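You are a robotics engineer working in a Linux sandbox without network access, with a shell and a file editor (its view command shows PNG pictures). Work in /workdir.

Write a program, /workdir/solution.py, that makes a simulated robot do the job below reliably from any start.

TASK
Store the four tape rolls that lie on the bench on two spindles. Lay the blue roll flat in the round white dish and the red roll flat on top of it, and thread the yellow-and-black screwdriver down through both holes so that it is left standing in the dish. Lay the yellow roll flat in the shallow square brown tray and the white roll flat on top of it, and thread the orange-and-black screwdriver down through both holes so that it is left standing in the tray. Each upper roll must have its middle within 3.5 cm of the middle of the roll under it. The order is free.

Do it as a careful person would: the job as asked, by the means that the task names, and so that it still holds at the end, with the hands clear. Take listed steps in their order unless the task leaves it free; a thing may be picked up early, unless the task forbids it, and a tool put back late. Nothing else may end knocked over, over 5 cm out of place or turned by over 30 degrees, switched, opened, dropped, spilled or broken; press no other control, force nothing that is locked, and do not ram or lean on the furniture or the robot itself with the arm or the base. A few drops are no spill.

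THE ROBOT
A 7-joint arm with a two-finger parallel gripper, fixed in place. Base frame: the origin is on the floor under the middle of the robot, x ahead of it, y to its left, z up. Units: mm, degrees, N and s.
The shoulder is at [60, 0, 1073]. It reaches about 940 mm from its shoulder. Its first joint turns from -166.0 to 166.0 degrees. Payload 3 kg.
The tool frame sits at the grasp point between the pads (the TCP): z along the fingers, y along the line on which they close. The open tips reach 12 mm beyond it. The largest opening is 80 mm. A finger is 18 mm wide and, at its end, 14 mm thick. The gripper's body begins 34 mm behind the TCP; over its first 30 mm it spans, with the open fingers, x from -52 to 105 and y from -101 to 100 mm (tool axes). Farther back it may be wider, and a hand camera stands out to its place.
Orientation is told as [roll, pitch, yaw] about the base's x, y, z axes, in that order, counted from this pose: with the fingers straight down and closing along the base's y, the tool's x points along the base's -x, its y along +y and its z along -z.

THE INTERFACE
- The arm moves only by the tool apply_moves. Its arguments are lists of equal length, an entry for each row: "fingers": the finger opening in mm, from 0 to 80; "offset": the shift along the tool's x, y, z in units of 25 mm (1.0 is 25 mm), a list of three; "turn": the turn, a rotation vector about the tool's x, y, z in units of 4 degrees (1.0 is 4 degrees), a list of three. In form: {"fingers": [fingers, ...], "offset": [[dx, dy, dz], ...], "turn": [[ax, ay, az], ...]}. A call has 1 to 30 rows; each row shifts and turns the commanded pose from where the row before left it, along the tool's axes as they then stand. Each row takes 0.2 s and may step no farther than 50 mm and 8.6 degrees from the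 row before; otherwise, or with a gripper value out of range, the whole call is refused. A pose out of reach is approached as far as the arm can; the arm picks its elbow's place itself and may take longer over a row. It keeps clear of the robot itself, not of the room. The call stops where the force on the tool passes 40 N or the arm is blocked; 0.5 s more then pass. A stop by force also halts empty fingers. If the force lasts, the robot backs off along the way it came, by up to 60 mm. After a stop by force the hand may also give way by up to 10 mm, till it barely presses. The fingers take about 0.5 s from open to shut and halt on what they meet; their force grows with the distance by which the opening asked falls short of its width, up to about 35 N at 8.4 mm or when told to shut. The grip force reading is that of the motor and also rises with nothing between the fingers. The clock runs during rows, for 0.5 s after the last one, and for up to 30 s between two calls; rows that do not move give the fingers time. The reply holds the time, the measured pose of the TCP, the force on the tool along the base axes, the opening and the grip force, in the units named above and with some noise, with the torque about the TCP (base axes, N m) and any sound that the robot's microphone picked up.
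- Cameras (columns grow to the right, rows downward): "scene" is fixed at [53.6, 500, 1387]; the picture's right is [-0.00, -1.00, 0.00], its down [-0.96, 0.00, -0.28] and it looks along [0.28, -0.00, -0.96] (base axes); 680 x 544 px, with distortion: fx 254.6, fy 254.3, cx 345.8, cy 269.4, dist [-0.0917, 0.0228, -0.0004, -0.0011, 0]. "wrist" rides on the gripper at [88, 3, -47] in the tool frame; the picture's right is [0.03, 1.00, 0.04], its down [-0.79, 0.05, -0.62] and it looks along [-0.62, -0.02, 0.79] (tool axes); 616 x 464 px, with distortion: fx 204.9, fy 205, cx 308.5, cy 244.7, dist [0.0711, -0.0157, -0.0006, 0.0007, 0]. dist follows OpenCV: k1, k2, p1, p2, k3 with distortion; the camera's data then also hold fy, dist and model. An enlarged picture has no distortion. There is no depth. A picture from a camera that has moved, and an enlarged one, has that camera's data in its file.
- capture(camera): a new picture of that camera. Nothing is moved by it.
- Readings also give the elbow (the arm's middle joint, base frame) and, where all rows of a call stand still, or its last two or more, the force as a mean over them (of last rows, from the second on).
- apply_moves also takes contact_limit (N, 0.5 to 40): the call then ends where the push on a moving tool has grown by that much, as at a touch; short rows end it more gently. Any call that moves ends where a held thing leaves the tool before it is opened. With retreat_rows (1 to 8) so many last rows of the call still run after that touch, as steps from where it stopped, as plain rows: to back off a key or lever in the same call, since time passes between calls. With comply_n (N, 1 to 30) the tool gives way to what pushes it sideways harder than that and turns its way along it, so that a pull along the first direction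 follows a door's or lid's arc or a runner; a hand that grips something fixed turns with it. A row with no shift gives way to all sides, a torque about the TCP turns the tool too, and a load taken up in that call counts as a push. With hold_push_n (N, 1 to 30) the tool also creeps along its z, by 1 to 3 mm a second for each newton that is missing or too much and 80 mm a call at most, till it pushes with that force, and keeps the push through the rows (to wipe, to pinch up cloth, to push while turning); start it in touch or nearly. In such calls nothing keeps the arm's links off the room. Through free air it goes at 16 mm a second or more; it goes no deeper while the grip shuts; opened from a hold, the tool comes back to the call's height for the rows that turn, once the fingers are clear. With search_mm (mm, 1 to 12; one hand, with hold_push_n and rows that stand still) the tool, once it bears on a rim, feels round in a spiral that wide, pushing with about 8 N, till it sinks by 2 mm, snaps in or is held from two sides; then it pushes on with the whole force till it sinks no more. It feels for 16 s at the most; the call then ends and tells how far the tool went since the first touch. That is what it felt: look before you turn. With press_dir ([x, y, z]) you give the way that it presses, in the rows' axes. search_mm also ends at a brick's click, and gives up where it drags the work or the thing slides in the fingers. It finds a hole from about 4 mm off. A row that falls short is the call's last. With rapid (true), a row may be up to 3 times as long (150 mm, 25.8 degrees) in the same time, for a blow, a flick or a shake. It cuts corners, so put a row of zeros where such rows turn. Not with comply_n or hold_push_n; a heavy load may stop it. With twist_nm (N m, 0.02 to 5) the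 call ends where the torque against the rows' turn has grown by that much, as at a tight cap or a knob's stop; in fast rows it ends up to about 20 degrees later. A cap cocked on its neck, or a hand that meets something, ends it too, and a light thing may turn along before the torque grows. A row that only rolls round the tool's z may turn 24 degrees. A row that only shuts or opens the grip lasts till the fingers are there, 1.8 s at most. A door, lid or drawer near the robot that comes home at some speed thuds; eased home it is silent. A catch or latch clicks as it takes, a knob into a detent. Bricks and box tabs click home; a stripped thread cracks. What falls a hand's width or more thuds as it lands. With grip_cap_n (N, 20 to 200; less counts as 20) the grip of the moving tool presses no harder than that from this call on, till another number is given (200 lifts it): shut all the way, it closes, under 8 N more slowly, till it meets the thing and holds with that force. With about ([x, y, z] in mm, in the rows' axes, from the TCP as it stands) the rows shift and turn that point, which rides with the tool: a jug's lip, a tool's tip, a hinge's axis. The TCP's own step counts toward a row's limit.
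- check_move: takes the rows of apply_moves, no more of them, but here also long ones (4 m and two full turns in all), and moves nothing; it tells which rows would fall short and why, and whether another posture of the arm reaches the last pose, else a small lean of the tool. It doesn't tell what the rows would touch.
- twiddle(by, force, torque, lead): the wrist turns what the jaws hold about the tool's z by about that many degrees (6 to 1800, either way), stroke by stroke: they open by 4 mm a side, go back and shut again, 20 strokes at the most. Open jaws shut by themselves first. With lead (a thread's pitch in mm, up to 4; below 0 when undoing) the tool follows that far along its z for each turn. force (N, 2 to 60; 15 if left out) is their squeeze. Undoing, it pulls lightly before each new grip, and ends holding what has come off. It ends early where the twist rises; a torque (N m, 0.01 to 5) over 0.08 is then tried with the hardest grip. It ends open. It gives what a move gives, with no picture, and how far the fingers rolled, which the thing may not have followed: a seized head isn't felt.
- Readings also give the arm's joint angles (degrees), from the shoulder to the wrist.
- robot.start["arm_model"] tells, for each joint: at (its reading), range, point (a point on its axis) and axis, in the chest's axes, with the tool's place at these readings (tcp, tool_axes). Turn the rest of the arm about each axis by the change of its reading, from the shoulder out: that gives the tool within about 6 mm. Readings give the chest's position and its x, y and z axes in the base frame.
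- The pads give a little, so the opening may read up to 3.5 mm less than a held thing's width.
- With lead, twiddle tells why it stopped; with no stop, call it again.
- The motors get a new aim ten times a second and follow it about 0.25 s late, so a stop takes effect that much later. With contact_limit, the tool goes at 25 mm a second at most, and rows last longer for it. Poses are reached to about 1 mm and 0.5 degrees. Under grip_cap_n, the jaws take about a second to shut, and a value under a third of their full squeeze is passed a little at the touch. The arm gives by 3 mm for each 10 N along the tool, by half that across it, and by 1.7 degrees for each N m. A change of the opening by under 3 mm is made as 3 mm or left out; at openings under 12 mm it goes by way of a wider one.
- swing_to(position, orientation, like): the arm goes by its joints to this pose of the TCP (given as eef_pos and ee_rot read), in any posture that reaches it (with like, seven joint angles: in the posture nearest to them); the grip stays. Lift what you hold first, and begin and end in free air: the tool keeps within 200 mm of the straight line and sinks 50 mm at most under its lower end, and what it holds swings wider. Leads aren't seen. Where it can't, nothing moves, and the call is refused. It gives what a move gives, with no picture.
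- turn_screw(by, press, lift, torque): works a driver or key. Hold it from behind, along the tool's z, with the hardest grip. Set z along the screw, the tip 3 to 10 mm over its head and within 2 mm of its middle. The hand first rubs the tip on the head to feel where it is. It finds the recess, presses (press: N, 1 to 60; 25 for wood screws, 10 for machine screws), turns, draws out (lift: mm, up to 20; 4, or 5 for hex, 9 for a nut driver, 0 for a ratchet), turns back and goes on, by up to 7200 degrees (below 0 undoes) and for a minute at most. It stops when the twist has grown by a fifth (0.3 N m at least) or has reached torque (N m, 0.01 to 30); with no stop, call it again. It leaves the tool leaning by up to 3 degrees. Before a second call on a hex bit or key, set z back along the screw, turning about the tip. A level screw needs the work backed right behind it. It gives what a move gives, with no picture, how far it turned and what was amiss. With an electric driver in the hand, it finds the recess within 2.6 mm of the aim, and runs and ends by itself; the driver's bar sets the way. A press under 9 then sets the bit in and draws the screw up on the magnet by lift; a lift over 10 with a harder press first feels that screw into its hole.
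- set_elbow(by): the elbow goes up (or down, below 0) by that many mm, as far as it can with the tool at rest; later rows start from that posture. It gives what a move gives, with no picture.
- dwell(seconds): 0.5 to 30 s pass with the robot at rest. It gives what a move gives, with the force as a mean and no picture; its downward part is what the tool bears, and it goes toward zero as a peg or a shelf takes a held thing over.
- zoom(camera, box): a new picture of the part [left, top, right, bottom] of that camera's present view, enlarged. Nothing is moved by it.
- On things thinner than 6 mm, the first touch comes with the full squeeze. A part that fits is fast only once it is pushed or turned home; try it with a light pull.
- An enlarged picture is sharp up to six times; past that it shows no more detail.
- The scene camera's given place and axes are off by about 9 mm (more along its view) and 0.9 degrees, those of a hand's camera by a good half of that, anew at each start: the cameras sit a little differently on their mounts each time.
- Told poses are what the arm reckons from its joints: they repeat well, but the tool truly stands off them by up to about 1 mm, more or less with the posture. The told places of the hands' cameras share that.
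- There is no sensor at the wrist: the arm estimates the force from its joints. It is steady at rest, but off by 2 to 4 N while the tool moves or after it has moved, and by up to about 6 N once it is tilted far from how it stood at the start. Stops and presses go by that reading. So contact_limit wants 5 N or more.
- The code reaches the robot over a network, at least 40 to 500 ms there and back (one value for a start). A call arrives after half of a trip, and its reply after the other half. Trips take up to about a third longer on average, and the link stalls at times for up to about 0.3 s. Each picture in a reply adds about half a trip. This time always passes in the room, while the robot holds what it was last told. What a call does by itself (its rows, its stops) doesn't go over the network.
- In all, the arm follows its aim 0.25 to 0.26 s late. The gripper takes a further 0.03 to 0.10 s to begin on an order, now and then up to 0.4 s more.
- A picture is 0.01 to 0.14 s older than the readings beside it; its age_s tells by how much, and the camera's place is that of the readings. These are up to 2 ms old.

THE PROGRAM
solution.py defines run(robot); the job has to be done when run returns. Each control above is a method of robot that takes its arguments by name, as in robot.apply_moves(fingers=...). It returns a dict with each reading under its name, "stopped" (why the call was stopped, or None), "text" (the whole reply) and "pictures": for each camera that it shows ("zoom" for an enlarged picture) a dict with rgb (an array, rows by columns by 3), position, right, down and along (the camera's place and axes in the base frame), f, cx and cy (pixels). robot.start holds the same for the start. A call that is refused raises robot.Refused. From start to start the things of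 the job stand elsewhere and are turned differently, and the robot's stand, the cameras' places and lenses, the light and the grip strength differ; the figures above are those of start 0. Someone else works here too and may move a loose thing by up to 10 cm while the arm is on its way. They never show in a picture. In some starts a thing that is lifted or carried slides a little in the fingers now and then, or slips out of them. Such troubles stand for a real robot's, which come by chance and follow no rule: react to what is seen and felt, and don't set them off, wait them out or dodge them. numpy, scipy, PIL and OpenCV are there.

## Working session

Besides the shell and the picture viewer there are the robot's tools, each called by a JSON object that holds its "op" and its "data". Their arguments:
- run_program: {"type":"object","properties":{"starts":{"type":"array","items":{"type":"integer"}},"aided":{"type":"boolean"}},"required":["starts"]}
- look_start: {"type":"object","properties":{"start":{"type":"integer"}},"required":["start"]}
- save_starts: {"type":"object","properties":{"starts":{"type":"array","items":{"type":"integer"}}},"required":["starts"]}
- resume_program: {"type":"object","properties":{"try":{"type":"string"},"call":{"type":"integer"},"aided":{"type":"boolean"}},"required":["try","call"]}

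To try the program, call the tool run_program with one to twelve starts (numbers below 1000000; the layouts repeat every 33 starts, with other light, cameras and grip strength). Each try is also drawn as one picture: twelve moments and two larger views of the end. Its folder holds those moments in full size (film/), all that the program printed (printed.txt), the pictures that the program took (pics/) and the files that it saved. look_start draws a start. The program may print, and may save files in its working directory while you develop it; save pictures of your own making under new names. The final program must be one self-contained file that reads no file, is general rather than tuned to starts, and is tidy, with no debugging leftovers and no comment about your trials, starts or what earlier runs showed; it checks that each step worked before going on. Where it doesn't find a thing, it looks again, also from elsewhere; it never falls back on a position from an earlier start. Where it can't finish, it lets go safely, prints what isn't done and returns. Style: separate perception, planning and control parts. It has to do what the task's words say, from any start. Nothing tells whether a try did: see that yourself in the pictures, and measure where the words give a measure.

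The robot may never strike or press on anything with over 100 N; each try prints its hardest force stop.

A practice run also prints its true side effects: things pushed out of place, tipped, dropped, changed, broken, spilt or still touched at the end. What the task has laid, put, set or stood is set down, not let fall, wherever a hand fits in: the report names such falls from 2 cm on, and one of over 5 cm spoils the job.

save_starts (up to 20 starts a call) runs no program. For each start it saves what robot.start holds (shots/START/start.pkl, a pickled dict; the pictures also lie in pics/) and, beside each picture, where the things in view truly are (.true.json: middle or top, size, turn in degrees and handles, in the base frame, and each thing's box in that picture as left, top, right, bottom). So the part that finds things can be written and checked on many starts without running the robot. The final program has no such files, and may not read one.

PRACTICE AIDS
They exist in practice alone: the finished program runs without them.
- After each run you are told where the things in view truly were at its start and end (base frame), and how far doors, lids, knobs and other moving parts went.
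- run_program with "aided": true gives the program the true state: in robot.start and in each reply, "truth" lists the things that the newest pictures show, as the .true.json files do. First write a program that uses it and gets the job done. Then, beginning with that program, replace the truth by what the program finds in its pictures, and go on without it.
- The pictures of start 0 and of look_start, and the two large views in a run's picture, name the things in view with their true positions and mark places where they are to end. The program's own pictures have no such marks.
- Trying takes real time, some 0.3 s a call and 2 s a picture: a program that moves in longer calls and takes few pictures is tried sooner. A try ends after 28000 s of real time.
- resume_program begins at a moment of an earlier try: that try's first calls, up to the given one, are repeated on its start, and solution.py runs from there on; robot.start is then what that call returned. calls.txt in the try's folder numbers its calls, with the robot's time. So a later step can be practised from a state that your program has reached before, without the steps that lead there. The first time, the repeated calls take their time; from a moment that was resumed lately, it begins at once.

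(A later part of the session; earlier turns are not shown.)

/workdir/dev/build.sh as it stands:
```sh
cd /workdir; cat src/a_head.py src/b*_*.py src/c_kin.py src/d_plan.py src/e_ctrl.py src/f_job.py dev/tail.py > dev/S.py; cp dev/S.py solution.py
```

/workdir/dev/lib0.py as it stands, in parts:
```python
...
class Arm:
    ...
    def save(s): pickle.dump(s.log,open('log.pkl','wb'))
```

{"op": "run_program", "data": {"starts": [200,201,202,203,204,205,206,207,208,209,210,211]}}

```text
start 200: the program ran to its end; ended at 387 s after 195 calls; force stops 0; side effects: none; picture: runs/028_start200/film.png
truly, at the start (base frame, mm): parcel tape roll middle [608.0, 258.0, 853.0], turned 35.0 degrees; trinket dish middle [641.0, 453.0, 841.0], turned 82.0 degrees; parcel tape roll middle [791.0, 116.0, 853.0], turned -127.0 degrees; flat screwdriver middle [262.0, 716.0, 845.0], turned -137.0 degrees; trinket dish top [641.0, 453.0, 837.0], turned 82.0 degrees; parcel tape roll middle [347.0, 619.0, 853.0], turned 112.0 degrees; brown tray top [491.0, 539.0, 833.0], turned -124.0 degrees; parcel tape roll middle [773.0, 364.0, 853.0], turned 123.0 degrees; cross screwdriver middle [187.0, 891.0, 845.0], turned 146.0 degrees; order carton front flap middle [756.0, 464.0, 972.0], turned to 156.0 degrees (shut 0.0, open 170.0); tray middle [491.0, 539.0, 844.0], turned -124.0 degrees
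truly, at the end (base frame, mm): parcel tape roll middle [640.0, 454.0, 877.0], turned 82.0 degrees; trinket dish middle [641.0, 453.0, 841.0], turned 82.0 degrees; parcel tape roll middle [640.0, 454.0, 925.0], turned -96.0 degrees; flat screwdriver middle [635.0, 431.0, 942.0], turned 94.0 degrees; parcel tape roll middle [491.0, 540.0, 857.0], turned 67.0 degrees; brown tray top [491.0, 539.0, 833.0], turned -124.0 degrees; parcel tape roll middle [491.0, 540.0, 905.0], turned 113.0 degrees; cross screwdriver middle [518.0, 525.0, 932.0], turned 146.0 degrees; order carton front flap middle [756.0, 464.0, 972.0], turned to 156.0 degrees (shut 0.0, open 170.0); tray middle [491.0, 539.0, 844.0], turned -124.0 degrees
truly, parts that move: order carton front flap turns from 0 (shut) to 170 (open) degrees: 156 at the start, 156 to 156 on the way, 156 at the end; order carton left flap turns from 0 (shut) to 170 (open) degrees: 122.6 at the start, 122.6 to 122.6 on the way, 122.6 at the end; barcode scanner power switch turns from -10 (shut) to 10 (open) degrees: -10 at the start, -10 to -10 on the way, -10 at the end; order carton right flap turns from 0 (shut) to 170 (open) degrees: 113.2 at the start, 113.2 to 113.2 on the way, 113.2 at the end; postal scale tare button slides from 0 (shut) to 3 (open) mm: -0 at the start, -0 to -0 on the way, -0 at the end; postal scale power switch turns from -10 (shut) to 10 (open) degrees: -10 at the start, -10 to -10 on the way, -10 at the end; order carton back flap turns from 0 (shut) to 170 (open) degrees: 167.5 at the start, 167.5 to 167.5 on the way, 167.5 at the end
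Setback: the yellow screwdriver has slipped out of the fingers.
Both spindles are complete.

start 201: the program ran to its end; ended at 307 s after 159 calls; force stops 0; side effects: none; picture: runs/028_start201/film.png
truly, at the start (base frame, mm): parcel tape roll middle [504.0, 228.0, 837.0], turned 149.0 degrees; trinket dish middle [588.0, 409.0, 825.0], turned -60.0 degrees; parcel tape roll middle [701.0, 79.0, 837.0], turned 93.0 degrees; flat screwdriver middle [204.0, 633.0, 829.0], turned -151.0 degrees; trinket dish top [588.0, 409.0, 821.0], turned -60.0 degrees; parcel tape roll middle [249.0, 499.0, 837.0], turned 123.0 degrees; brown tray top [424.0, 468.0, 817.0], turned -125.0 degrees; parcel tape roll middle [795.0, 311.0, 837.0], turned -38.0 degrees; cross screwdriver middle [126.0, 742.0, 829.0], turned 115.0 degrees; tray middle [424.0, 468.0, 828.0], turned -125.0 degrees
truly, at the end (base frame, mm): parcel tape roll middle [588.0, 410.0, 861.0], turned -137.0 degrees; trinket dish middle [588.0, 409.0, 825.0], turned -60.0 degrees; parcel tape roll middle [588.0, 409.0, 909.0], turned 135.0 degrees; flat screwdriver middle [608.0, 408.0, 928.0], turned 174.0 degrees; parcel tape roll middle [424.0, 470.0, 841.0], turned 139.0 degrees; brown tray top [424.0, 468.0, 817.0], turned -125.0 degrees; parcel tape roll middle [424.0, 471.0, 889.0], turned -39.0 degrees; cross screwdriver middle [448.0, 450.0, 916.0], turned 145.0 degrees; tray middle [424.0, 468.0, 828.0], turned -125.0 degrees
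truly, parts that move: order carton front flap turns from 0 (shut) to 170 (open) degrees: 159.7 at the start, 159.7 to 159.7 on the way, 159.7 at the end; order carton left flap turns from 0 (shut) to 170 (open) degrees: 169.5 at the start, 169.5 to 169.5 on the way, 169.5 at the end; barcode scanner power switch turns from -10 (shut) to 10 (open) degrees: -10 at the start, -10 to -10 on the way, -10 at the end; postal scale tare button slides from 0 (shut) to 3 (open) mm: -0 at the start, -0 to -0 on the way, -0 at the end; postal scale power switch turns from -10 (shut) to 10 (open) degrees: -10 at the start, -10 to -10 on the way, -10 at the end
Both spindles are complete.

start 202: the program ran to its end; ended at 353 s after 177 calls; force stops 0; side effects: none; picture: runs/028_start202/film.png
truly, at the start (base frame, mm): parcel tape roll middle [655.0, 232.0, 836.0], turned -118.0 degrees; trinket dish middle [647.0, 408.0, 824.0], turned -131.0 degrees; parcel tape roll middle [851.0, 90.0, 836.0], turned 19.0 degrees; flat screwdriver middle [277.0, 711.0, 827.0], turned -130.0 degrees; trinket dish top [647.0, 408.0, 820.0], turned -131.0 degrees; parcel tape roll middle [345.0, 574.0, 836.0], turned -39.0 degrees; brown tray top [502.0, 515.0, 815.0], turned -135.0 degrees; parcel tape roll middle [796.0, 286.0, 836.0], turned 30.0 degrees; cross screwdriver middle [205.0, 868.0, 827.0], turned 173.0 degrees; tray middle [502.0, 515.0, 827.0], turned -135.0 degrees
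truly, at the end (base frame, mm): parcel tape roll middle [647.0, 408.0, 860.0], turned 128.0 degrees; trinket dish middle [647.0, 408.0, 824.0], turned -131.0 degrees; parcel tape roll middle [647.0, 408.0, 908.0], turned 18.0 degrees; flat screwdriver middle [666.0, 403.0, 926.0], turned 157.0 degrees; parcel tape roll middle [506.0, 510.0, 840.0], turned -67.0 degrees; parcel tape roll middle [507.0, 509.0, 888.0], turned 26.0 degrees; cross screwdriver middle [531.0, 490.0, 917.0], turned 140.0 degrees
truly, parts that move: order carton front flap turns from 0 (shut) to 170 (open) degrees: 145.8 at the start, 145.8 to 145.8 on the way, 145.8 at the end; order carton right flap turns from 0 (shut) to 170 (open) degrees: 122.9 at the start, 122.9 to 122.9 on the way, 122.9 at the end; order carton left flap turns from 0 (shut) to 170 (open) degrees: 118.9 at the start, 118.9 to 118.9 on the way, 118.9 at the end; barcode scanner power switch turns from -10 (shut) to 10 (open) degrees: -10 at the start, -10 to -10 on the way, -10 at the end; postal scale tare button slides from 0 (shut) to 3 (open) mm: -0 at the start, -0 to -0 on the way, -0 at the end; postal scale power switch turns from -10 (shut) to 10 (open) degrees: -10 at the start, -10 to -10 on the way, -10 at the end; label printer print button slides from 0 (shut) to 3 (open) mm: -0 at the start, -0 to -0 on the way, -0 at the end; label printer power switch turns from -10 (shut) to 10 (open) degrees: -10 at the start, -10 to -10 on the way, -10 at the end
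Both spindles are complete.

start 203: the program ran to its end; ended at 299 s after 159 calls; force stops 0; side effects: none; picture: runs/028_start203/film.png
truly, at the start (base frame, mm): parcel tape roll middle [593.0, -352.0, 842.0], turned 157.0 degrees; trinket dish middle [750.0, -214.0, 830.0], turned -7.0 degrees; parcel tape roll middle [567.0, -528.0, 842.0], turned -172.0 degrees; flat screwdriver middle [721.0, 237.0, 834.0], turned 169.0 degrees; trinket dish top [750.0, -214.0, 826.0], turned -7.0 degrees; parcel tape roll middle [650.0, 123.0, 842.0], turned 67.0 degrees; brown tray top [727.0, -58.0, 821.0], turned 170.0 degrees; parcel tape roll middle [780.0, -380.0, 842.0], turned -163.0 degrees; cross screwdriver middle [727.0, 360.0, 833.0], turned -44.0 degrees
truly, at the end (base frame, mm): parcel tape roll middle [750.0, -213.0, 866.0], turned -155.0 degrees; trinket dish middle [750.0, -215.0, 830.0], turned -7.0 degrees; parcel tape roll middle [751.0, -213.0, 914.0], turned -87.0 degrees; flat screwdriver middle [757.0, -231.0, 933.0], turned 113.0 degrees; parcel tape roll middle [728.0, -57.0, 846.0], turned 41.0 degrees; parcel tape roll middle [728.0, -57.0, 894.0], turned -146.0 degrees; cross screwdriver middle [743.0, -32.0, 923.0], turned -120.0 degrees; tray middle [727.0, -58.0, 833.0], turned 170.0 degrees
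truly, parts that move: order carton front flap turns from 0 (shut) to 170 (open) degrees: 135.4 at the start, 135.4 to 135.4 on the way, 135.4 at the end; order carton right flap turns from 0 (shut) to 170 (open) degrees: 135.9 at the start, 135.9 to 135.9 on the way, 135.9 at the end; barcode scanner power switch turns from -10 (shut) to 10 (open) degrees: -10 at the start, -10 to -10 on the way, -10 at the end; order carton left flap turns from 0 (shut) to 170 (open) degrees: 163.1 at the start, 163.1 to 163.1 on the way, 163.1 at the end; postal scale tare button slides from 0 (shut) to 3 (open) mm: -0 at the start, -0 to -0 on the way, -0 at the end; postal scale power switch turns from -10 (shut) to 10 (open) degrees: -10 at the start, -10 to -10 on the way, -10 at the end
Both spindles are complete.

start 204: the program ran to its end; ended at 398 s after 220 calls; force stops 0; side effects: none; picture: runs/028_start204/film.png
truly, at the start (base frame, mm): parcel tape roll middle [572.0, 202.0, 837.0], turned -175.0 degrees; trinket dish middle [520.0, 346.0, 825.0], turned 123.0 degrees; parcel tape roll middle [734.0, 92.0, 837.0], turned 49.0 degrees; flat screwdriver middle [176.0, 638.0, 828.0], turned -139.0 degrees; trinket dish top [520.0, 346.0, 821.0], turned 123.0 degrees; parcel tape roll middle [269.0, 569.0, 837.0], turned -116.0 degrees; brown tray top [398.0, 477.0, 816.0], turned -133.0 degrees; parcel tape roll middle [709.0, 289.0, 837.0], turned -74.0 degrees; cross screwdriver middle [145.0, 822.0, 828.0], turned 128.0 degrees; tray middle [398.0, 477.0, 828.0], turned -133.0 degrees; earphones box middle [535.0, 558.0, 830.0], turned -26.0 degrees
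truly, at the end (base frame, mm): parcel tape roll middle [521.0, 347.0, 861.0], turned -172.0 degrees; trinket dish middle [520.0, 346.0, 825.0], turned 123.0 degrees; parcel tape roll middle [522.0, 348.0, 909.0], turned 51.0 degrees; flat screwdriver middle [541.0, 350.0, 927.0], turned -177.0 degrees; parcel tape roll middle [388.0, 494.0, 841.0], turned -150.0 degrees; parcel tape roll middle [403.0, 473.0, 889.0], turned -70.0 degrees; cross screwdriver middle [434.0, 479.0, 914.0], turned 164.0 degrees; order carton front flap middle [743.0, 528.0, 972.0], turned to 125.8 degrees (shut 0.0, open 170.0)
truly, parts that move: order carton front flap turns from 0 (shut) to 170 (open) degrees: 125.8 at the start, 125.8 to 125.8 on the way, 125.8 at the end; postal scale tare button slides from 0 (shut) to 3 (open) mm: -0 at the start, -0 to -0 on the way, -0 at the end; order carton right flap turns from 0 (shut) to 170 (open) degrees: 118.5 at the start, 118.5 to 118.5 on the way, 118.5 at the end; order carton left flap turns from 0 (shut) to 170 (open) degrees: 124.4 at the start, 124.4 to 124.4 on the way, 124.4 at the end; postal scale power switch turns from -10 (shut) to 10 (open) degrees: -10 at the start, -10 to -10 on the way, -10 at the end; barcode scanner power switch turns from -10 (shut) to 10 (open) degrees: -10 at the start, -10 to -10 on the way, -10 at the end; label printer print button slides from 0 (shut) to 3 (open) mm: -0 at the start, -0 to -0 on the way, -0 at the end
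Setback: the orange screwdriver has missed the floor under the holes.
Setback: the orange screwdriver has slipped out of the fingers.
Both spindles are complete.

start 205: the program ran to its end; ended at 402 s after 198 calls; force stops 0; side effects: none; picture: runs/028_start205/film.png
truly, at the start (base frame, mm): parcel tape roll middle [636.0, 263.0, 849.0], turned -147.0 degrees; trinket dish middle [671.0, 455.0, 837.0], turned 164.0 degrees; parcel tape roll middle [828.0, 143.0, 849.0], turned 117.0 degrees; flat screwdriver middle [255.0, 728.0, 841.0], turned -155.0 degrees; trinket dish top [671.0, 455.0, 833.0], turned 164.0 degrees; parcel tape roll middle [315.0, 627.0, 849.0], turned -129.0 degrees; brown tray top [479.0, 564.0, 829.0], turned -128.0 degrees; parcel tape roll middle [794.0, 393.0, 849.0], turned 63.0 degrees; cross screwdriver middle [140.0, 887.0, 841.0], turned 141.0 degrees
truly, at the end (base frame, mm): parcel tape roll middle [670.0, 455.0, 873.0], turned 172.0 degrees; trinket dish middle [671.0, 455.0, 837.0], turned 164.0 degrees; parcel tape roll middle [670.0, 455.0, 921.0], turned 150.0 degrees; flat screwdriver middle [662.0, 435.0, 939.0], turned 79.0 degrees; parcel tape roll middle [479.0, 566.0, 853.0], turned -159.0 degrees; parcel tape roll middle [480.0, 567.0, 901.0], turned 58.0 degrees; cross screwdriver middle [508.0, 556.0, 930.0], turned 161.0 degrees; tray middle [479.0, 564.0, 840.0], turned -128.0 degrees
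truly, parts that move: order carton left flap turns from 0 (shut) to 170 (open) degrees: 163.1 at the start, 163.1 to 163.1 on the way, 163.1 at the end; order carton front flap turns from 0 (shut) to 170 (open) degrees: 144.6 at the start, 144.6 to 144.6 on the way, 144.6 at the end; order carton back flap turns from 0 (shut) to 170 (open) degrees: 166.3 at the start, 166.3 to 166.3 on the way, 166.3 at the end; postal scale power switch turns from -10 (shut) to 10 (open) degrees: -10 at the start, -10 to -10 on the way, -10 at the end; barcode scanner power switch turns from -10 (shut) to 10 (open) degrees: -10 at the start, -10 to -10 on the way, -10 at the end; postal scale tare button slides from 0 (shut) to 3 (open) mm: -0 at the start, -0 to -0 on the way, -0 at the end; order carton right flap turns from 0 (shut) to 170 (open) degrees: 133.7 at the start, 133.7 to 133.7 on the way, 133.7 at the end
Setback: the yellow screwdriver has slipped out of the fingers.
Setback: the yellow screwdriver has slipped out of the fingers.
Both spindles are complete.

start 206: the program ran to its end; ended at 336 s after 170 calls; force stops 0; side effects: none; picture: runs/028_start206/film.png
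truly, at the start (base frame, mm): parcel tape roll middle [593.0, 248.0, 849.0], turned -67.0 degrees; trinket dish middle [660.0, 409.0, 837.0], turned 52.0 degrees; parcel tape roll middle [801.0, 113.0, 849.0], turned -84.0 degrees; flat screwdriver middle [241.0, 684.0, 840.0], turned -145.0 degrees; trinket dish top [660.0, 409.0, 833.0], turned 52.0 degrees; parcel tape roll middle [281.0, 574.0, 849.0], turned 132.0 degrees; brown tray top [455.0, 481.0, 828.0], turned 47.0 degrees; parcel tape roll middle [813.0, 387.0, 849.0], turned -113.0 degrees; cross screwdriver middle [110.0, 798.0, 840.0], turned 46.0 degrees
truly, at the end (base frame, mm): parcel tape roll middle [660.0, 410.0, 873.0], turned -177.0 degrees; trinket dish middle [660.0, 409.0, 837.0], turned 52.0 degrees; parcel tape roll middle [662.0, 408.0, 921.0], turned -132.0 degrees; flat screwdriver middle [657.0, 387.0, 938.0], turned 99.0 degrees; parcel tape roll middle [454.0, 481.0, 853.0], turned -74.0 degrees; parcel tape roll middle [455.0, 481.0, 901.0], turned -137.0 degrees; cross screwdriver middle [488.0, 479.0, 929.0], turned 179.0 degrees; order carton left flap middle [653.0, 584.0, 974.0], turned to 139.0 degrees (shut 0.0, open 170.0); tray middle [455.0, 481.0, 840.0], turned 47.0 degrees; order carton front flap middle [791.0, 437.0, 972.0], turned to 149.5 degrees (shut 0.0, open 170.0)
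truly, parts that move: order carton front flap turns from 0 (shut) to 170 (open) degrees: 149.5 at the start, 149.5 to 149.5 on the way, 149.5 at the end; order carton left flap turns from 0 (shut) to 170 (open) degrees: 139 at the start, 139 to 139 on the way, 139 at the end; order carton back flap turns from 0 (shut) to 170 (open) degrees: 125.3 at the start, 125.3 to 125.3 on the way, 125.3 at the end; order carton right flap turns from 0 (shut) to 170 (open) degrees: 144.4 at the start, 144.4 to 144.4 on the way, 144.4 at the end; postal scale tare button slides from 0 (shut) to 3 (open) mm: -0 at the start, -0 to -0 on the way, -0 at the end; postal scale power switch turns from -10 (shut) to 10 (open) degrees: -10 at the start, -10 to -10 on the way, -10 at the end; barcode scanner power switch turns from -10 (shut) to 10 (open) degrees: -10 at the start, -10 to -10 on the way, -10 at the end
Both spindles are complete.

start 207: the program ran to its end; ended at 337 s after 162 calls; force stops 0; side effects: none; picture: runs/028_start207/film.png
truly, at the start (base frame, mm): parcel tape roll middle [613.0, 219.0, 848.0], turned -118.0 degrees; trinket dish middle [584.0, 364.0, 836.0], turned -121.0 degrees; parcel tape roll middle [783.0, 26.0, 848.0], turned -118.0 degrees; flat screwdriver middle [228.0, 668.0, 839.0], turned -126.0 degrees; trinket dish top [584.0, 364.0, 832.0], turned -121.0 degrees; parcel tape roll middle [253.0, 526.0, 848.0], turned -138.0 degrees; brown tray top [427.0, 450.0, 827.0], turned 104.0 degrees; parcel tape roll middle [713.0, 288.0, 848.0], turned -139.0 degrees; cross screwdriver middle [106.0, 824.0, 839.0], turned 162.0 degrees; tray middle [427.0, 450.0, 839.0], turned 104.0 degrees; earphones box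 middle [581.0, 551.0, 841.0], turned -81.0 degrees; order carton left flap middle [678.0, 584.0, 973.0], turned to 138.2 degrees (shut 0.0, open 170.0); bike lamp box middle [512.0, 691.0, 846.0], turned -50.0 degrees; order carton front flap middle [755.0, 401.0, 974.0], turned to 142.7 degrees (shut 0.0, open 170.0); postal scale tare button middle [422.0, 778.0, 853.0], slid to -0.0 (shut 0.0, open 3.0)
truly, at the end (base frame, mm): parcel tape roll middle [584.0, 364.0, 872.0], turned -154.0 degrees; trinket dish middle [584.0, 364.0, 836.0], turned -121.0 degrees; parcel tape roll middle [585.0, 363.0, 920.0], turned -47.0 degrees; flat screwdriver middle [599.0, 349.0, 938.0], turned 147.0 degrees; parcel tape roll middle [424.0, 450.0, 852.0], turned -44.0 degrees; parcel tape roll middle [424.0, 451.0, 900.0], turned 89.0 degrees; cross screwdriver middle [446.0, 428.0, 926.0], turned 136.0 degrees; order carton front flap middle [755.0, 401.0, 974.0], turned to 142.7 degrees (shut 0.0, open 170.0); tray middle [427.0, 451.0, 839.0], turned 104.0 degrees; order carton left flap middle [678.0, 584.0, 973.0], turned to 138.2 degrees (shut 0.0, open 170.0)
truly, parts that move: order carton left flap turns from 0 (shut) to 170 (open) degrees: 138.2 at the start, 138.2 to 138.2 on the way, 138.2 at the end; order carton front flap turns from 0 (shut) to 170 (open) degrees: 142.7 at the start, 142.7 to 142.7 on the way, 142.7 at the end; postal scale tare button slides from 0 (shut) to 3 (open) mm: -0 at the start, -0 to -0 on the way, -0 at the end; barcode scanner power switch turns from -10 (shut) to 10 (open) degrees: -10 at the start, -10 to -10 on the way, -10 at the end; postal scale power switch turns from -10 (shut) to 10 (open) degrees: -10 at the start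, -10 to -10 on the way, -10 at the end; order carton right flap turns from 0 (shut) to 170 (open) degrees: 146.6 at the start, 146.6 to 146.6 on the way, 146.6 at the end; order carton back flap turns from 0 (shut) to 170 (open) degrees: 165.5 at the start, 165.5 to 165.5 on the way, 165.5 at the end
Both spindles are complete.

start 208: the program ran to its end; ended at 335 s after 166 calls; force stops 0; side effects: none; picture: runs/028_start208/film.png
truly, at the start (base frame, mm): parcel tape roll middle [563.0, 235.0, 850.0], turned -139.0 degrees; trinket dish middle [590.0, 402.0, 838.0], turned -134.0 degrees; parcel tape roll middle [712.0, 143.0, 850.0], turned 108.0 degrees; flat screwdriver middle [203.0, 691.0, 841.0], turned -156.0 degrees; trinket dish top [590.0, 402.0, 834.0], turned -134.0 degrees; parcel tape roll middle [257.0, 566.0, 850.0], turned 43.0 degrees; brown tray top [417.0, 497.0, 829.0], turned -138.0 degrees; parcel tape roll middle [737.0, 350.0, 850.0], turned 51.0 degrees; cross screwdriver middle [147.0, 742.0, 841.0], turned -130.0 degrees; tray middle [417.0, 497.0, 841.0], turned -138.0 degrees; order carton front flap middle [747.0, 528.0, 964.0], turned to 162.9 degrees (shut 0.0, open 170.0)
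truly, at the end (base frame, mm): parcel tape roll middle [590.0, 403.0, 874.0], turned -104.0 degrees; trinket dish middle [590.0, 402.0, 838.0], turned -134.0 degrees; parcel tape roll middle [590.0, 402.0, 922.0], turned 28.0 degrees; flat screwdriver middle [609.0, 399.0, 940.0], turned 171.0 degrees; parcel tape roll middle [417.0, 499.0, 854.0], turned 31.0 degrees; parcel tape roll middle [419.0, 500.0, 902.0], turned 61.0 degrees; cross screwdriver middle [447.0, 489.0, 928.0], turned 167.0 degrees; tray middle [417.0, 497.0, 841.0], turned -138.0 degrees; order carton front flap middle [747.0, 528.0, 964.0], turned to 162.9 degrees (shut 0.0, open 170.0)
truly, parts that move: order carton front flap turns from 0 (shut) to 170 (open) degrees: 162.9 at the start, 162.9 to 162.9 on the way, 162.9 at the end; order carton right flap turns from 0 (shut) to 170 (open) degrees: 153.5 at the start, 153.5 to 153.5 on the way, 153.5 at the end; barcode scanner power switch turns from -10 (shut) to 10 (open) degrees: -10 at the start, -10 to -10 on the way, -10 at the end; order carton left flap turns from 0 (shut) to 170 (open) degrees: 124.9 at the start, 124.9 to 124.9 on the way, 124.9 at the end; postal scale tare button slides from 0 (shut) to 3 (open) mm: -0 at the start, -0 to -0 on the way, -0 at the end; postal scale power switch turns from -10 (shut) to 10 (open) degrees: -10 at the start, -10 to -10 on the way, -10 at the end; order carton back flap turns from 0 (shut) to 170 (open) degrees: 146.9 at the start, 146.9 to 146.9 on the way, 146.9 at the end
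Both spindles are complete.

start 209: the program ran to its end; ended at 318 s after 161 calls; force stops 0; side effects: none; picture: runs/028_start209/film.png
truly, at the start (base frame, mm): parcel tape roll middle [610.0, 142.0, 837.0], turned 137.0 degrees; trinket dish middle [599.0, 364.0, 825.0], turned -35.0 degrees; parcel tape roll middle [772.0, 31.0, 837.0], turned -28.0 degrees; flat screwdriver middle [268.0, 682.0, 828.0], turned -153.0 degrees; trinket dish top [599.0, 364.0, 821.0], turned -35.0 degrees; parcel tape roll middle [298.0, 523.0, 837.0], turned -45.0 degrees; brown tray top [451.0, 451.0, 816.0], turned 25.0 degrees; parcel tape roll middle [748.0, 232.0, 837.0], turned -116.0 degrees; cross screwdriver middle [166.0, 778.0, 828.0], turned 154.0 degrees; tray middle [451.0, 451.0, 828.0], turned 25.0 degrees; earphones box middle [643.0, 546.0, 830.0], turned -51.0 degrees; order carton front flap middle [813.0, 484.0, 974.0], turned to 121.8 degrees (shut 0.0, open 170.0); bike lamp box middle [528.0, 691.0, 835.0], turned -48.0 degrees
truly, at the end (base frame, mm): parcel tape roll middle [599.0, 365.0, 861.0], turned 172.0 degrees; trinket dish middle [599.0, 363.0, 825.0], turned -35.0 degrees; parcel tape roll middle [600.0, 364.0, 909.0], turned -31.0 degrees; flat screwdriver middle [612.0, 350.0, 927.0], turned 132.0 degrees; parcel tape roll middle [451.0, 451.0, 841.0], turned -35.0 degrees; parcel tape roll middle [451.0, 451.0, 889.0], turned -72.0 degrees; cross screwdriver middle [479.0, 437.0, 916.0], turned 162.0 degrees; tray middle [451.0, 451.0, 828.0], turned 25.0 degrees
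truly, parts that move: order carton front flap turns from 0 (shut) to 170 (open) degrees: 121.8 at the start, 121.8 to 121.8 on the way, 121.8 at the end; order carton right flap turns from 0 (shut) to 170 (open) degrees: 130.7 at the start, 130.7 to 130.7 on the way, 130.7 at the end; order carton left flap turns from 0 (shut) to 170 (open) degrees: 159.2 at the start, 159.2 to 159.2 on the way, 159.2 at the end; barcode scanner power switch turns from -10 (shut) to 10 (open) degrees: -10 at the start, -10 to -10 on the way, -10 at the end; postal scale tare button slides from 0 (shut) to 3 (open) mm: -0 at the start, -0 to -0 on the way, -0 at the end; postal scale power switch turns from -10 (shut) to 10 (open) degrees: -10 at the start, -10 to -10 on the way, -10 at the end
Both spindles are complete.

start 210: the program ran to its end; ended at 304 s after 160 calls; force stops 0; side effects: none; picture: runs/028_start210/film.png
truly, at the start (base frame, mm): parcel tape roll middle [615.0, 208.0, 835.0], turned -155.0 degrees; trinket dish middle [644.0, 392.0, 823.0], turned -144.0 degrees; parcel tape roll middle [811.0, 38.0, 835.0], turned 82.0 degrees; flat screwdriver middle [293.0, 722.0, 827.0], turned -142.0 degrees; trinket dish top [644.0, 392.0, 819.0], turned -144.0 degrees; parcel tape roll middle [359.0, 601.0, 835.0], turned 159.0 degrees; brown tray top [506.0, 498.0, 815.0], turned 10.0 degrees; parcel tape roll middle [758.0, 289.0, 835.0], turned -125.0 degrees; cross screwdriver middle [213.0, 814.0, 827.0], turned 39.0 degrees; tray middle [506.0, 498.0, 826.0], turned 10.0 degrees
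truly, at the end (base frame, mm): parcel tape roll middle [644.0, 393.0, 859.0], turned -126.0 degrees; trinket dish middle [644.0, 392.0, 823.0], turned -144.0 degrees; parcel tape roll middle [645.0, 394.0, 907.0], turned 34.0 degrees; flat screwdriver middle [664.0, 391.0, 925.0], turned 175.0 degrees; parcel tape roll middle [505.0, 499.0, 839.0], turned -177.0 degrees; parcel tape roll middle [506.0, 497.0, 887.0], turned -119.0 degrees; cross screwdriver middle [529.0, 477.0, 916.0], turned 142.0 degrees; tray middle [506.0, 498.0, 826.0], turned 10.0 degrees
truly, parts that move: order carton left flap turns from 0 (shut) to 170 (open) degrees: 145.6 at the start, 145.6 to 145.6 on the way, 145.6 at the end; order carton front flap turns from 0 (shut) to 170 (open) degrees: 167.2 at the start, 167.2 to 167.2 on the way, 167.2 at the end; barcode scanner power switch turns from -10 (shut) to 10 (open) degrees: -10 at the start, -10 to -10 on the way, -10 at the end; postal scale tare button slides from 0 (shut) to 3 (open) mm: -0 at the start, -0 to -0 on the way, -0 at the end; postal scale power switch turns from -10 (shut) to 10 (open) degrees: -10 at the start, -10 to -10 on the way, -10 at the end
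Both spindles are complete.

start 211: the program ran to its end; ended at 332 s after 165 calls; force stops 0; side effects: none; picture: runs/028_start211/film.png
truly, at the start (base frame, mm): parcel tape roll middle [638.0, 261.0, 852.0], turned 9.0 degrees; trinket dish middle [566.0, 407.0, 840.0], turned -142.0 degrees; parcel tape roll middle [808.0, 114.0, 852.0], turned -93.0 degrees; flat screwdriver middle [203.0, 684.0, 843.0], turned -151.0 degrees; trinket dish top [566.0, 407.0, 836.0], turned -142.0 degrees; parcel tape roll middle [262.0, 574.0, 852.0], turned -117.0 degrees; brown tray top [429.0, 511.0, 831.0], turned -125.0 degrees; parcel tape roll middle [752.0, 385.0, 852.0], turned -63.0 degrees; cross screwdriver middle [64.0, 817.0, 843.0], turned 129.0 degrees; tray middle [429.0, 511.0, 843.0], turned -125.0 degrees; order carton front flap middle [730.0, 577.0, 972.0], turned to 153.2 degrees (shut 0.0, open 170.0); earphones box middle [573.0, 626.0, 845.0], turned -61.0 degrees
truly, at the end (base frame, mm): parcel tape roll middle [566.0, 407.0, 876.0], turned 9.0 degrees; trinket dish middle [566.0, 407.0, 840.0], turned -142.0 degrees; parcel tape roll middle [567.0, 407.0, 924.0], turned -54.0 degrees; flat screwdriver middle [581.0, 395.0, 942.0], turned 139.0 degrees; parcel tape roll middle [428.0, 512.0, 856.0], turned -137.0 degrees; brown tray top [429.0, 511.0, 831.0], turned -125.0 degrees; parcel tape roll middle [429.0, 511.0, 904.0], turned -47.0 degrees; cross screwdriver middle [454.0, 496.0, 933.0], turned 152.0 degrees; tray middle [429.0, 511.0, 843.0], turned -125.0 degrees; order carton front flap middle [730.0, 577.0, 972.0], turned to 153.2 degrees (shut 0.0, open 170.0)
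truly, parts that move: order carton front flap turns from 0 (shut) to 170 (open) degrees: 153.2 at the start, 153.2 to 153.2 on the way, 153.2 at the end; order carton right flap turns from 0 (shut) to 170 (open) degrees: 123.1 at the start, 123.1 to 123.1 on the way, 123.1 at the end; barcode scanner power switch turns from -10 (shut) to 10 (open) degrees: -10 at the start, -10 to -10 on the way, -10 at the end; postal scale tare button slides from 0 (shut) to 3 (open) mm: -0 at the start, -0 to -0 on the way, -0 at the end; postal scale power switch turns from -10 (shut) to 10 (open) degrees: -10 at the start, -10 to -10 on the way, -10 at the end; order carton left flap turns from 0 (shut) to 170 (open) degrees: 164.2 at the start, 164.2 to 164.2 on the way, 164.2 at the end
Both spindles are complete.
```

View /workdir/runs/028_start204/film.png

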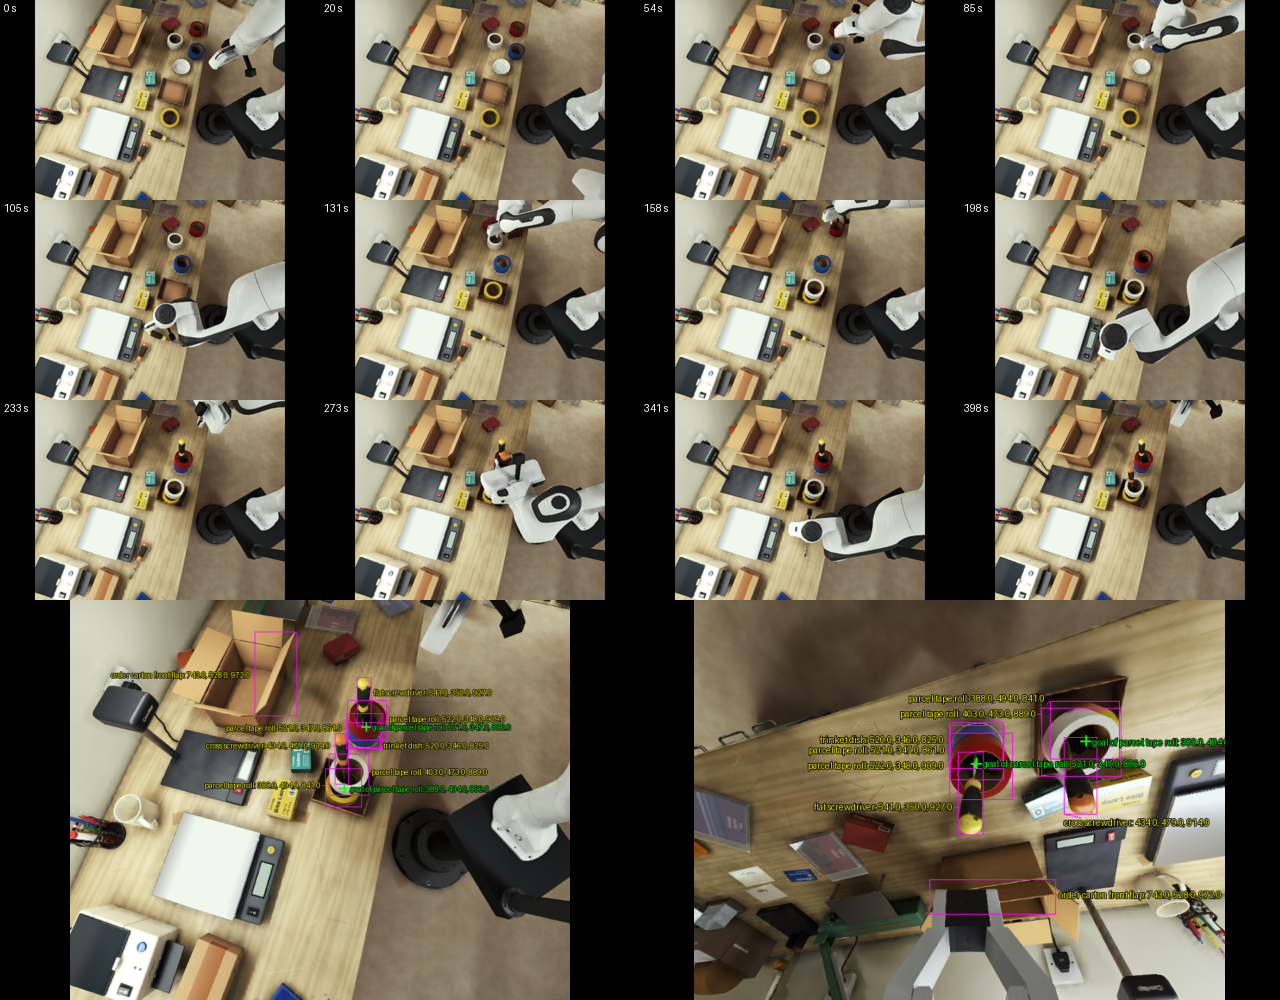

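```bash
cd /workdir; cp solution.py /tmp/solution_028.py; ls runs/028_start204 runs/028_start204/pics | head -150 | tr '\n' ' '; sed -n 130,220p runs/028_start204/calls.txt | cut -c1-150
```

```text
runs/028_start204: calls.txt film film.png pics printed.txt solution.py  runs/028_start204/pics: 000_scene.json 000_scene.png 000_wrist.json 000_wrist.png 002_wrist.json 002_wrist.png 004_wrist.json 004_wrist.png 006_wrist.json 006_wrist.png 009_wrist.json 009_wrist.png 012_wrist.json 012_wrist.png 014_wrist.json 014_wrist.png 016_wrist.json 016_wrist.png 018_wrist.json 018_wrist.png 021_wrist.json 021_wrist.png 023_wrist.json 023_wrist.png 025_wrist.json 025_wrist.png 027_wrist.json 027_wrist.png 030_wrist.json 030_wrist.png 032_wrist.json 032_wrist.png 034_wrist.json 034_wrist.png 036_wrist.json 036_wrist.png 042_wrist.json 042_wrist.png 045_wrist.json 045_wrist.png 047_wrist.json 047_wrist.png 050_wrist.json 050_wrist.png 056_wrist.json 056_wrist.png 059_wrist.json 059_wrist.png 064_wrist.json 064_wrist.png 066_wrist.json 066_wrist.png 075_wrist.json 075_wrist.png 077_wrist.json 077_wrist.png 079_wrist.json 079_wrist.png 085_wrist.json 085_wrist.png 087_wrist.json 087_wrist.png 088_wrist.json 088_wrist.png 090_wrist.json 090_wrist.png 099_wrist.json 099_wrist.png 101_wrist.json 101_wrist.png 104_wrist.json 104_wrist.png 109_wrist.json 109_wrist.png 111_wrist.json 111_wrist.png 118_wrist.json 118_wrist.png 121_wrist.json 121_wrist.png 123_wrist.json 123_wrist.png 128_wrist.json 128_wrist.png 130_wrist.json 130_wrist.png 137_wrist.json 137_wrist.png 140_wrist.json 140_wrist.png 142_wrist.json 142_wrist.png 147_wrist.json 147_wrist.png 149_wrist.json 149_wrist.png 152_wrist.json 152_wrist.png 162_wrist.json 162_wrist.png 163_wrist.json 163_wrist.png 169_wrist.json 169_wrist.png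 171_wrist.json 171_wrist.png 176_wrist.json 176_wrist.png 179_wrist.json 179_wrist.png 181_wrist.json 181_wrist.png 194_wrist.json 194_wrist.png 196_wrist.json 196_wrist.png 198_wrist.json 198_wrist.png 203_wrist.json 203_wrist.png 207_wrist.json 207_wrist.png 209_wrist.json 209_wrist.png 210_wrist.json 210_wrist.png 213_wrist.json 213_wrist.png 215_wrist.json 215_wrist.png 225_wrist.json 225_wrist.png 227_wrist.json 227_wrist.png 229_wrist.json 229_wrist.png 233_wrist.json 233_wrist.png 236_wrist.json 236_wrist.png 238_wrist.json 130 219.1 s dwell
131 220.8 s apply_moves
132 222.2 s apply_moves
133 223.6 s apply_moves
134 226.0 s apply_moves
135 231.6 s apply_moves
136 231.7 s capture
137 233.2 s capture
138 236.4 s apply_moves
139 237.3 s set_elbow
140 238.4 s swing_to
141 243.5 s apply_moves
142 243.6 s capture
143 245.4 s apply_moves
144 245.4 s capture
145 248.4 s apply_moves
146 249.8 s apply_moves
147 254.6 s apply_moves
148 254.6 s capture
149 258.7 s apply_moves
150 258.7 s capture
151 263.2 s apply_moves
152 263.2 s capture
153 267.7 s apply_moves
154 268.8 s dwell
155 270.6 s apply_moves
156 273.4 s apply_moves
157 278.6 s apply_moves
158 285.1 s apply_moves
159 286.3 s apply_moves
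160 289.3 s apply_moves
161 290.7 s apply_moves
162 292.2 s apply_moves
163 292.3 s capture
164 294.1 s apply_moves
165 294.1 s capture
166 295.7 s apply_moves
167 295.8 s capture
168 298.7 s apply_moves
169 300.1 s apply_moves
170 304.9 s apply_moves
171 304.9 s capture
172 310.5 s apply_moves
173 311.6 s dwell
174 316.2 s apply_moves
175 316.2 s capture
176 320.8 s apply_moves
177 320.9 s capture
178 321.4 s capture
179 323.4 s apply_moves
180 323.5 s capture
181 325.1 s apply_moves
182 325.1 s capture
183 328.1 s apply_moves
184 329.4 s apply_moves
185 333.8 s apply_moves
186 334.6 s apply_moves
187 338.2 s apply_moves
188 341.1 s apply_moves
189 342.5 s apply_moves
190 344.1 s apply_moves
191 344.2 s capture
192 345.5 s apply_moves
193 345.6 s capture
194 347.2 s apply_moves
195 347.2 s capture
196 350.2 s apply_moves
197 351.5 s apply_moves
198 356.1 s apply_moves
199 356.2 s capture
200 360.4 s apply_moves
201 360.5 s capture
202 365.3 s apply_moves
203 365.4 s capture
204 370.6 s apply_moves
205 373.7 s apply_moves
206 374.8 s dwell
207 376.9 s apply_moves
208 379.2 s apply_moves
209 380.5 s apply_moves
210 382.9 s apply_moves
211 388.4 s apply_moves
212 388.4 s capture
213 388.8 s capture
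214 389.2 s capture
215 390.4 s capture
216 392.2 s apply_moves
217 392.3 s capture
218 395.2 s apply_moves
219 395.2 s capture
220 398.4 s apply_moves
```

```bash
cd /workdir && sh dev/build.sh
```

```text
(no output)
```

{"op": "run_program", "data": {"starts": [204], "aided": true}}

```text
start 204: the program ran to its end; ended at 319 s after 181 calls; force stops 0; side effects: none; picture: runs/029_start204/film.png
truly, at the start (base frame, mm): parcel tape roll middle [572.0, 202.0, 837.0], turned -175.0 degrees; trinket dish middle [520.0, 346.0, 825.0], turned 123.0 degrees; parcel tape roll middle [734.0, 92.0, 837.0], turned 49.0 degrees; flat screwdriver middle [176.0, 638.0, 828.0], turned -139.0 degrees; trinket dish top [520.0, 346.0, 821.0], turned 123.0 degrees; parcel tape roll middle [269.0, 569.0, 837.0], turned -116.0 degrees; brown tray top [398.0, 477.0, 816.0], turned -133.0 degrees; parcel tape roll middle [709.0, 289.0, 837.0], turned -74.0 degrees; cross screwdriver middle [145.0, 822.0, 828.0], turned 128.0 degrees; tray middle [398.0, 477.0, 828.0], turned -133.0 degrees; earphones box middle [535.0, 558.0, 830.0], turned -26.0 degrees
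truly, at the end (base frame, mm): parcel tape roll middle [520.0, 347.0, 861.0], turned -179.0 degrees; trinket dish middle [520.0, 346.0, 825.0], turned 124.0 degrees; parcel tape roll middle [521.0, 347.0, 909.0], turned 53.0 degrees; flat screwdriver middle [540.0, 350.0, 927.0], turned -180.0 degrees; parcel tape roll middle [399.0, 478.0, 841.0], turned -112.0 degrees; brown tray top [398.0, 477.0, 816.0], turned -133.0 degrees; parcel tape roll middle [400.0, 478.0, 889.0], turned -70.0 degrees; cross screwdriver middle [429.0, 474.0, 916.0], turned 165.0 degrees; order carton front flap middle [743.0, 528.0, 972.0], turned to 125.8 degrees (shut 0.0, open 170.0)
truly, parts that move: order carton front flap turns from 0 (shut) to 170 (open) degrees: 125.8 at the start, 125.8 to 125.8 on the way, 125.8 at the end; postal scale tare button slides from 0 (shut) to 3 (open) mm: -0 at the start, -0 to -0 on the way, -0 at the end; order carton right flap turns from 0 (shut) to 170 (open) degrees: 118.5 at the start, 118.5 to 118.5 on the way, 118.5 at the end; order carton left flap turns from 0 (shut) to 170 (open) degrees: 124.4 at the start, 124.4 to 124.4 on the way, 124.4 at the end; postal scale power switch turns from -10 (shut) to 10 (open) degrees: -10 at the start, -10 to -10 on the way, -10 at the end; barcode scanner power switch turns from -10 (shut) to 10 (open) degrees: -10 at the start, -10 to -10 on the way, -10 at the end; label printer print button slides from 0 (shut) to 3 (open) mm: -0 at the start, -0 to -0 on the way, -0 at the end
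Setback: the red roll has slipped out of the fingers.
Both spindles are complete.
```

```bash
cd /workdir && python - <<'EOF'
from PIL import Image, ImageDraw
import glob
fs=sorted(glob.glob('runs/028_start204/pics/*_wrist.png'))
fs=[f for f in fs if int(f.split('/')[-1][:3])>=171][:12]
W,H=616,464
im=Image.new('RGB',(W*3,H*4))
for i,f in enumerate(fs):
    p=Image.open(f).convert('RGB'); ImageDraw.Draw(p).text((5,5),f[-13:],fill=(255,0,0)); im.paste(p,(i%3*W,i//3*H))
im.save('view/s.png')
EOF
```

```text
(no output)
```

View /workdir/view/s.png

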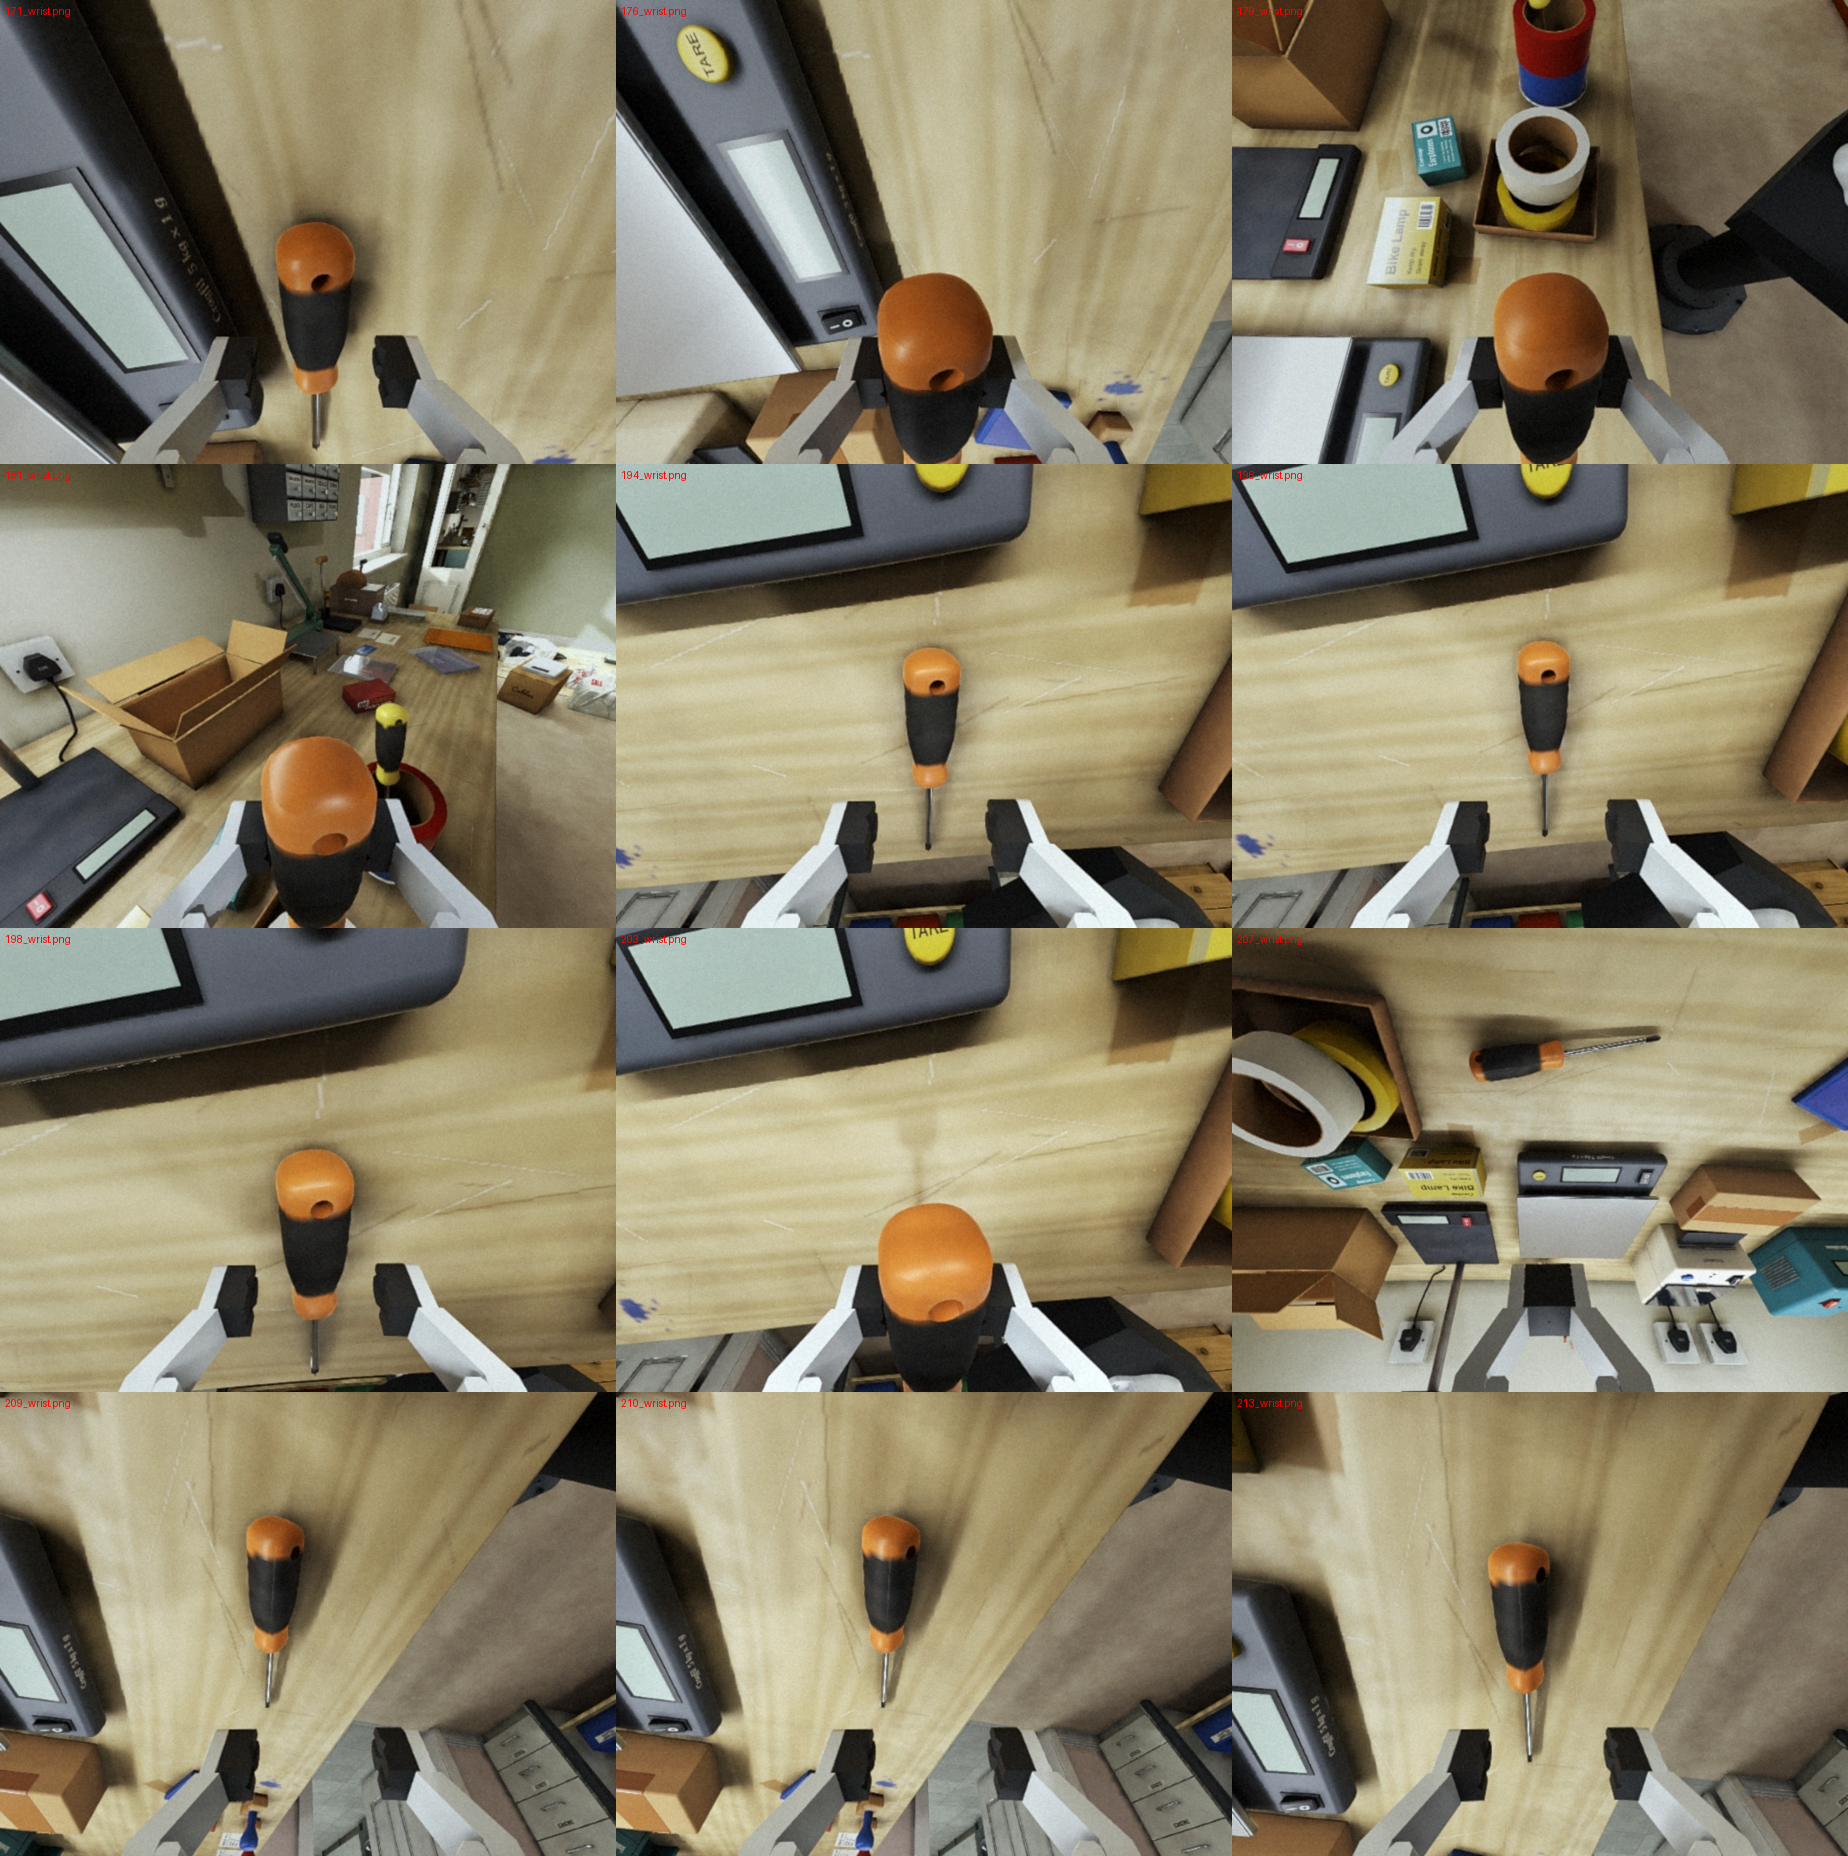

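```bash
cd /workdir && cat > solution.py <<'EOF'
def run(robot):
    s=robot.start
    print(s['text'][:700])
    for cam in ('wrist','scene'):
        r=robot.capture(camera=cam)
        for x in r.get('truth',[]):
            if x['name'] in('cross screwdriver','parcel tape roll','tray'): print(cam,{k:x[k] for k in x if k in('name','centre','yaw','tilt','handles','foot_top_z')})
EOF
```

```text
(no output)
```

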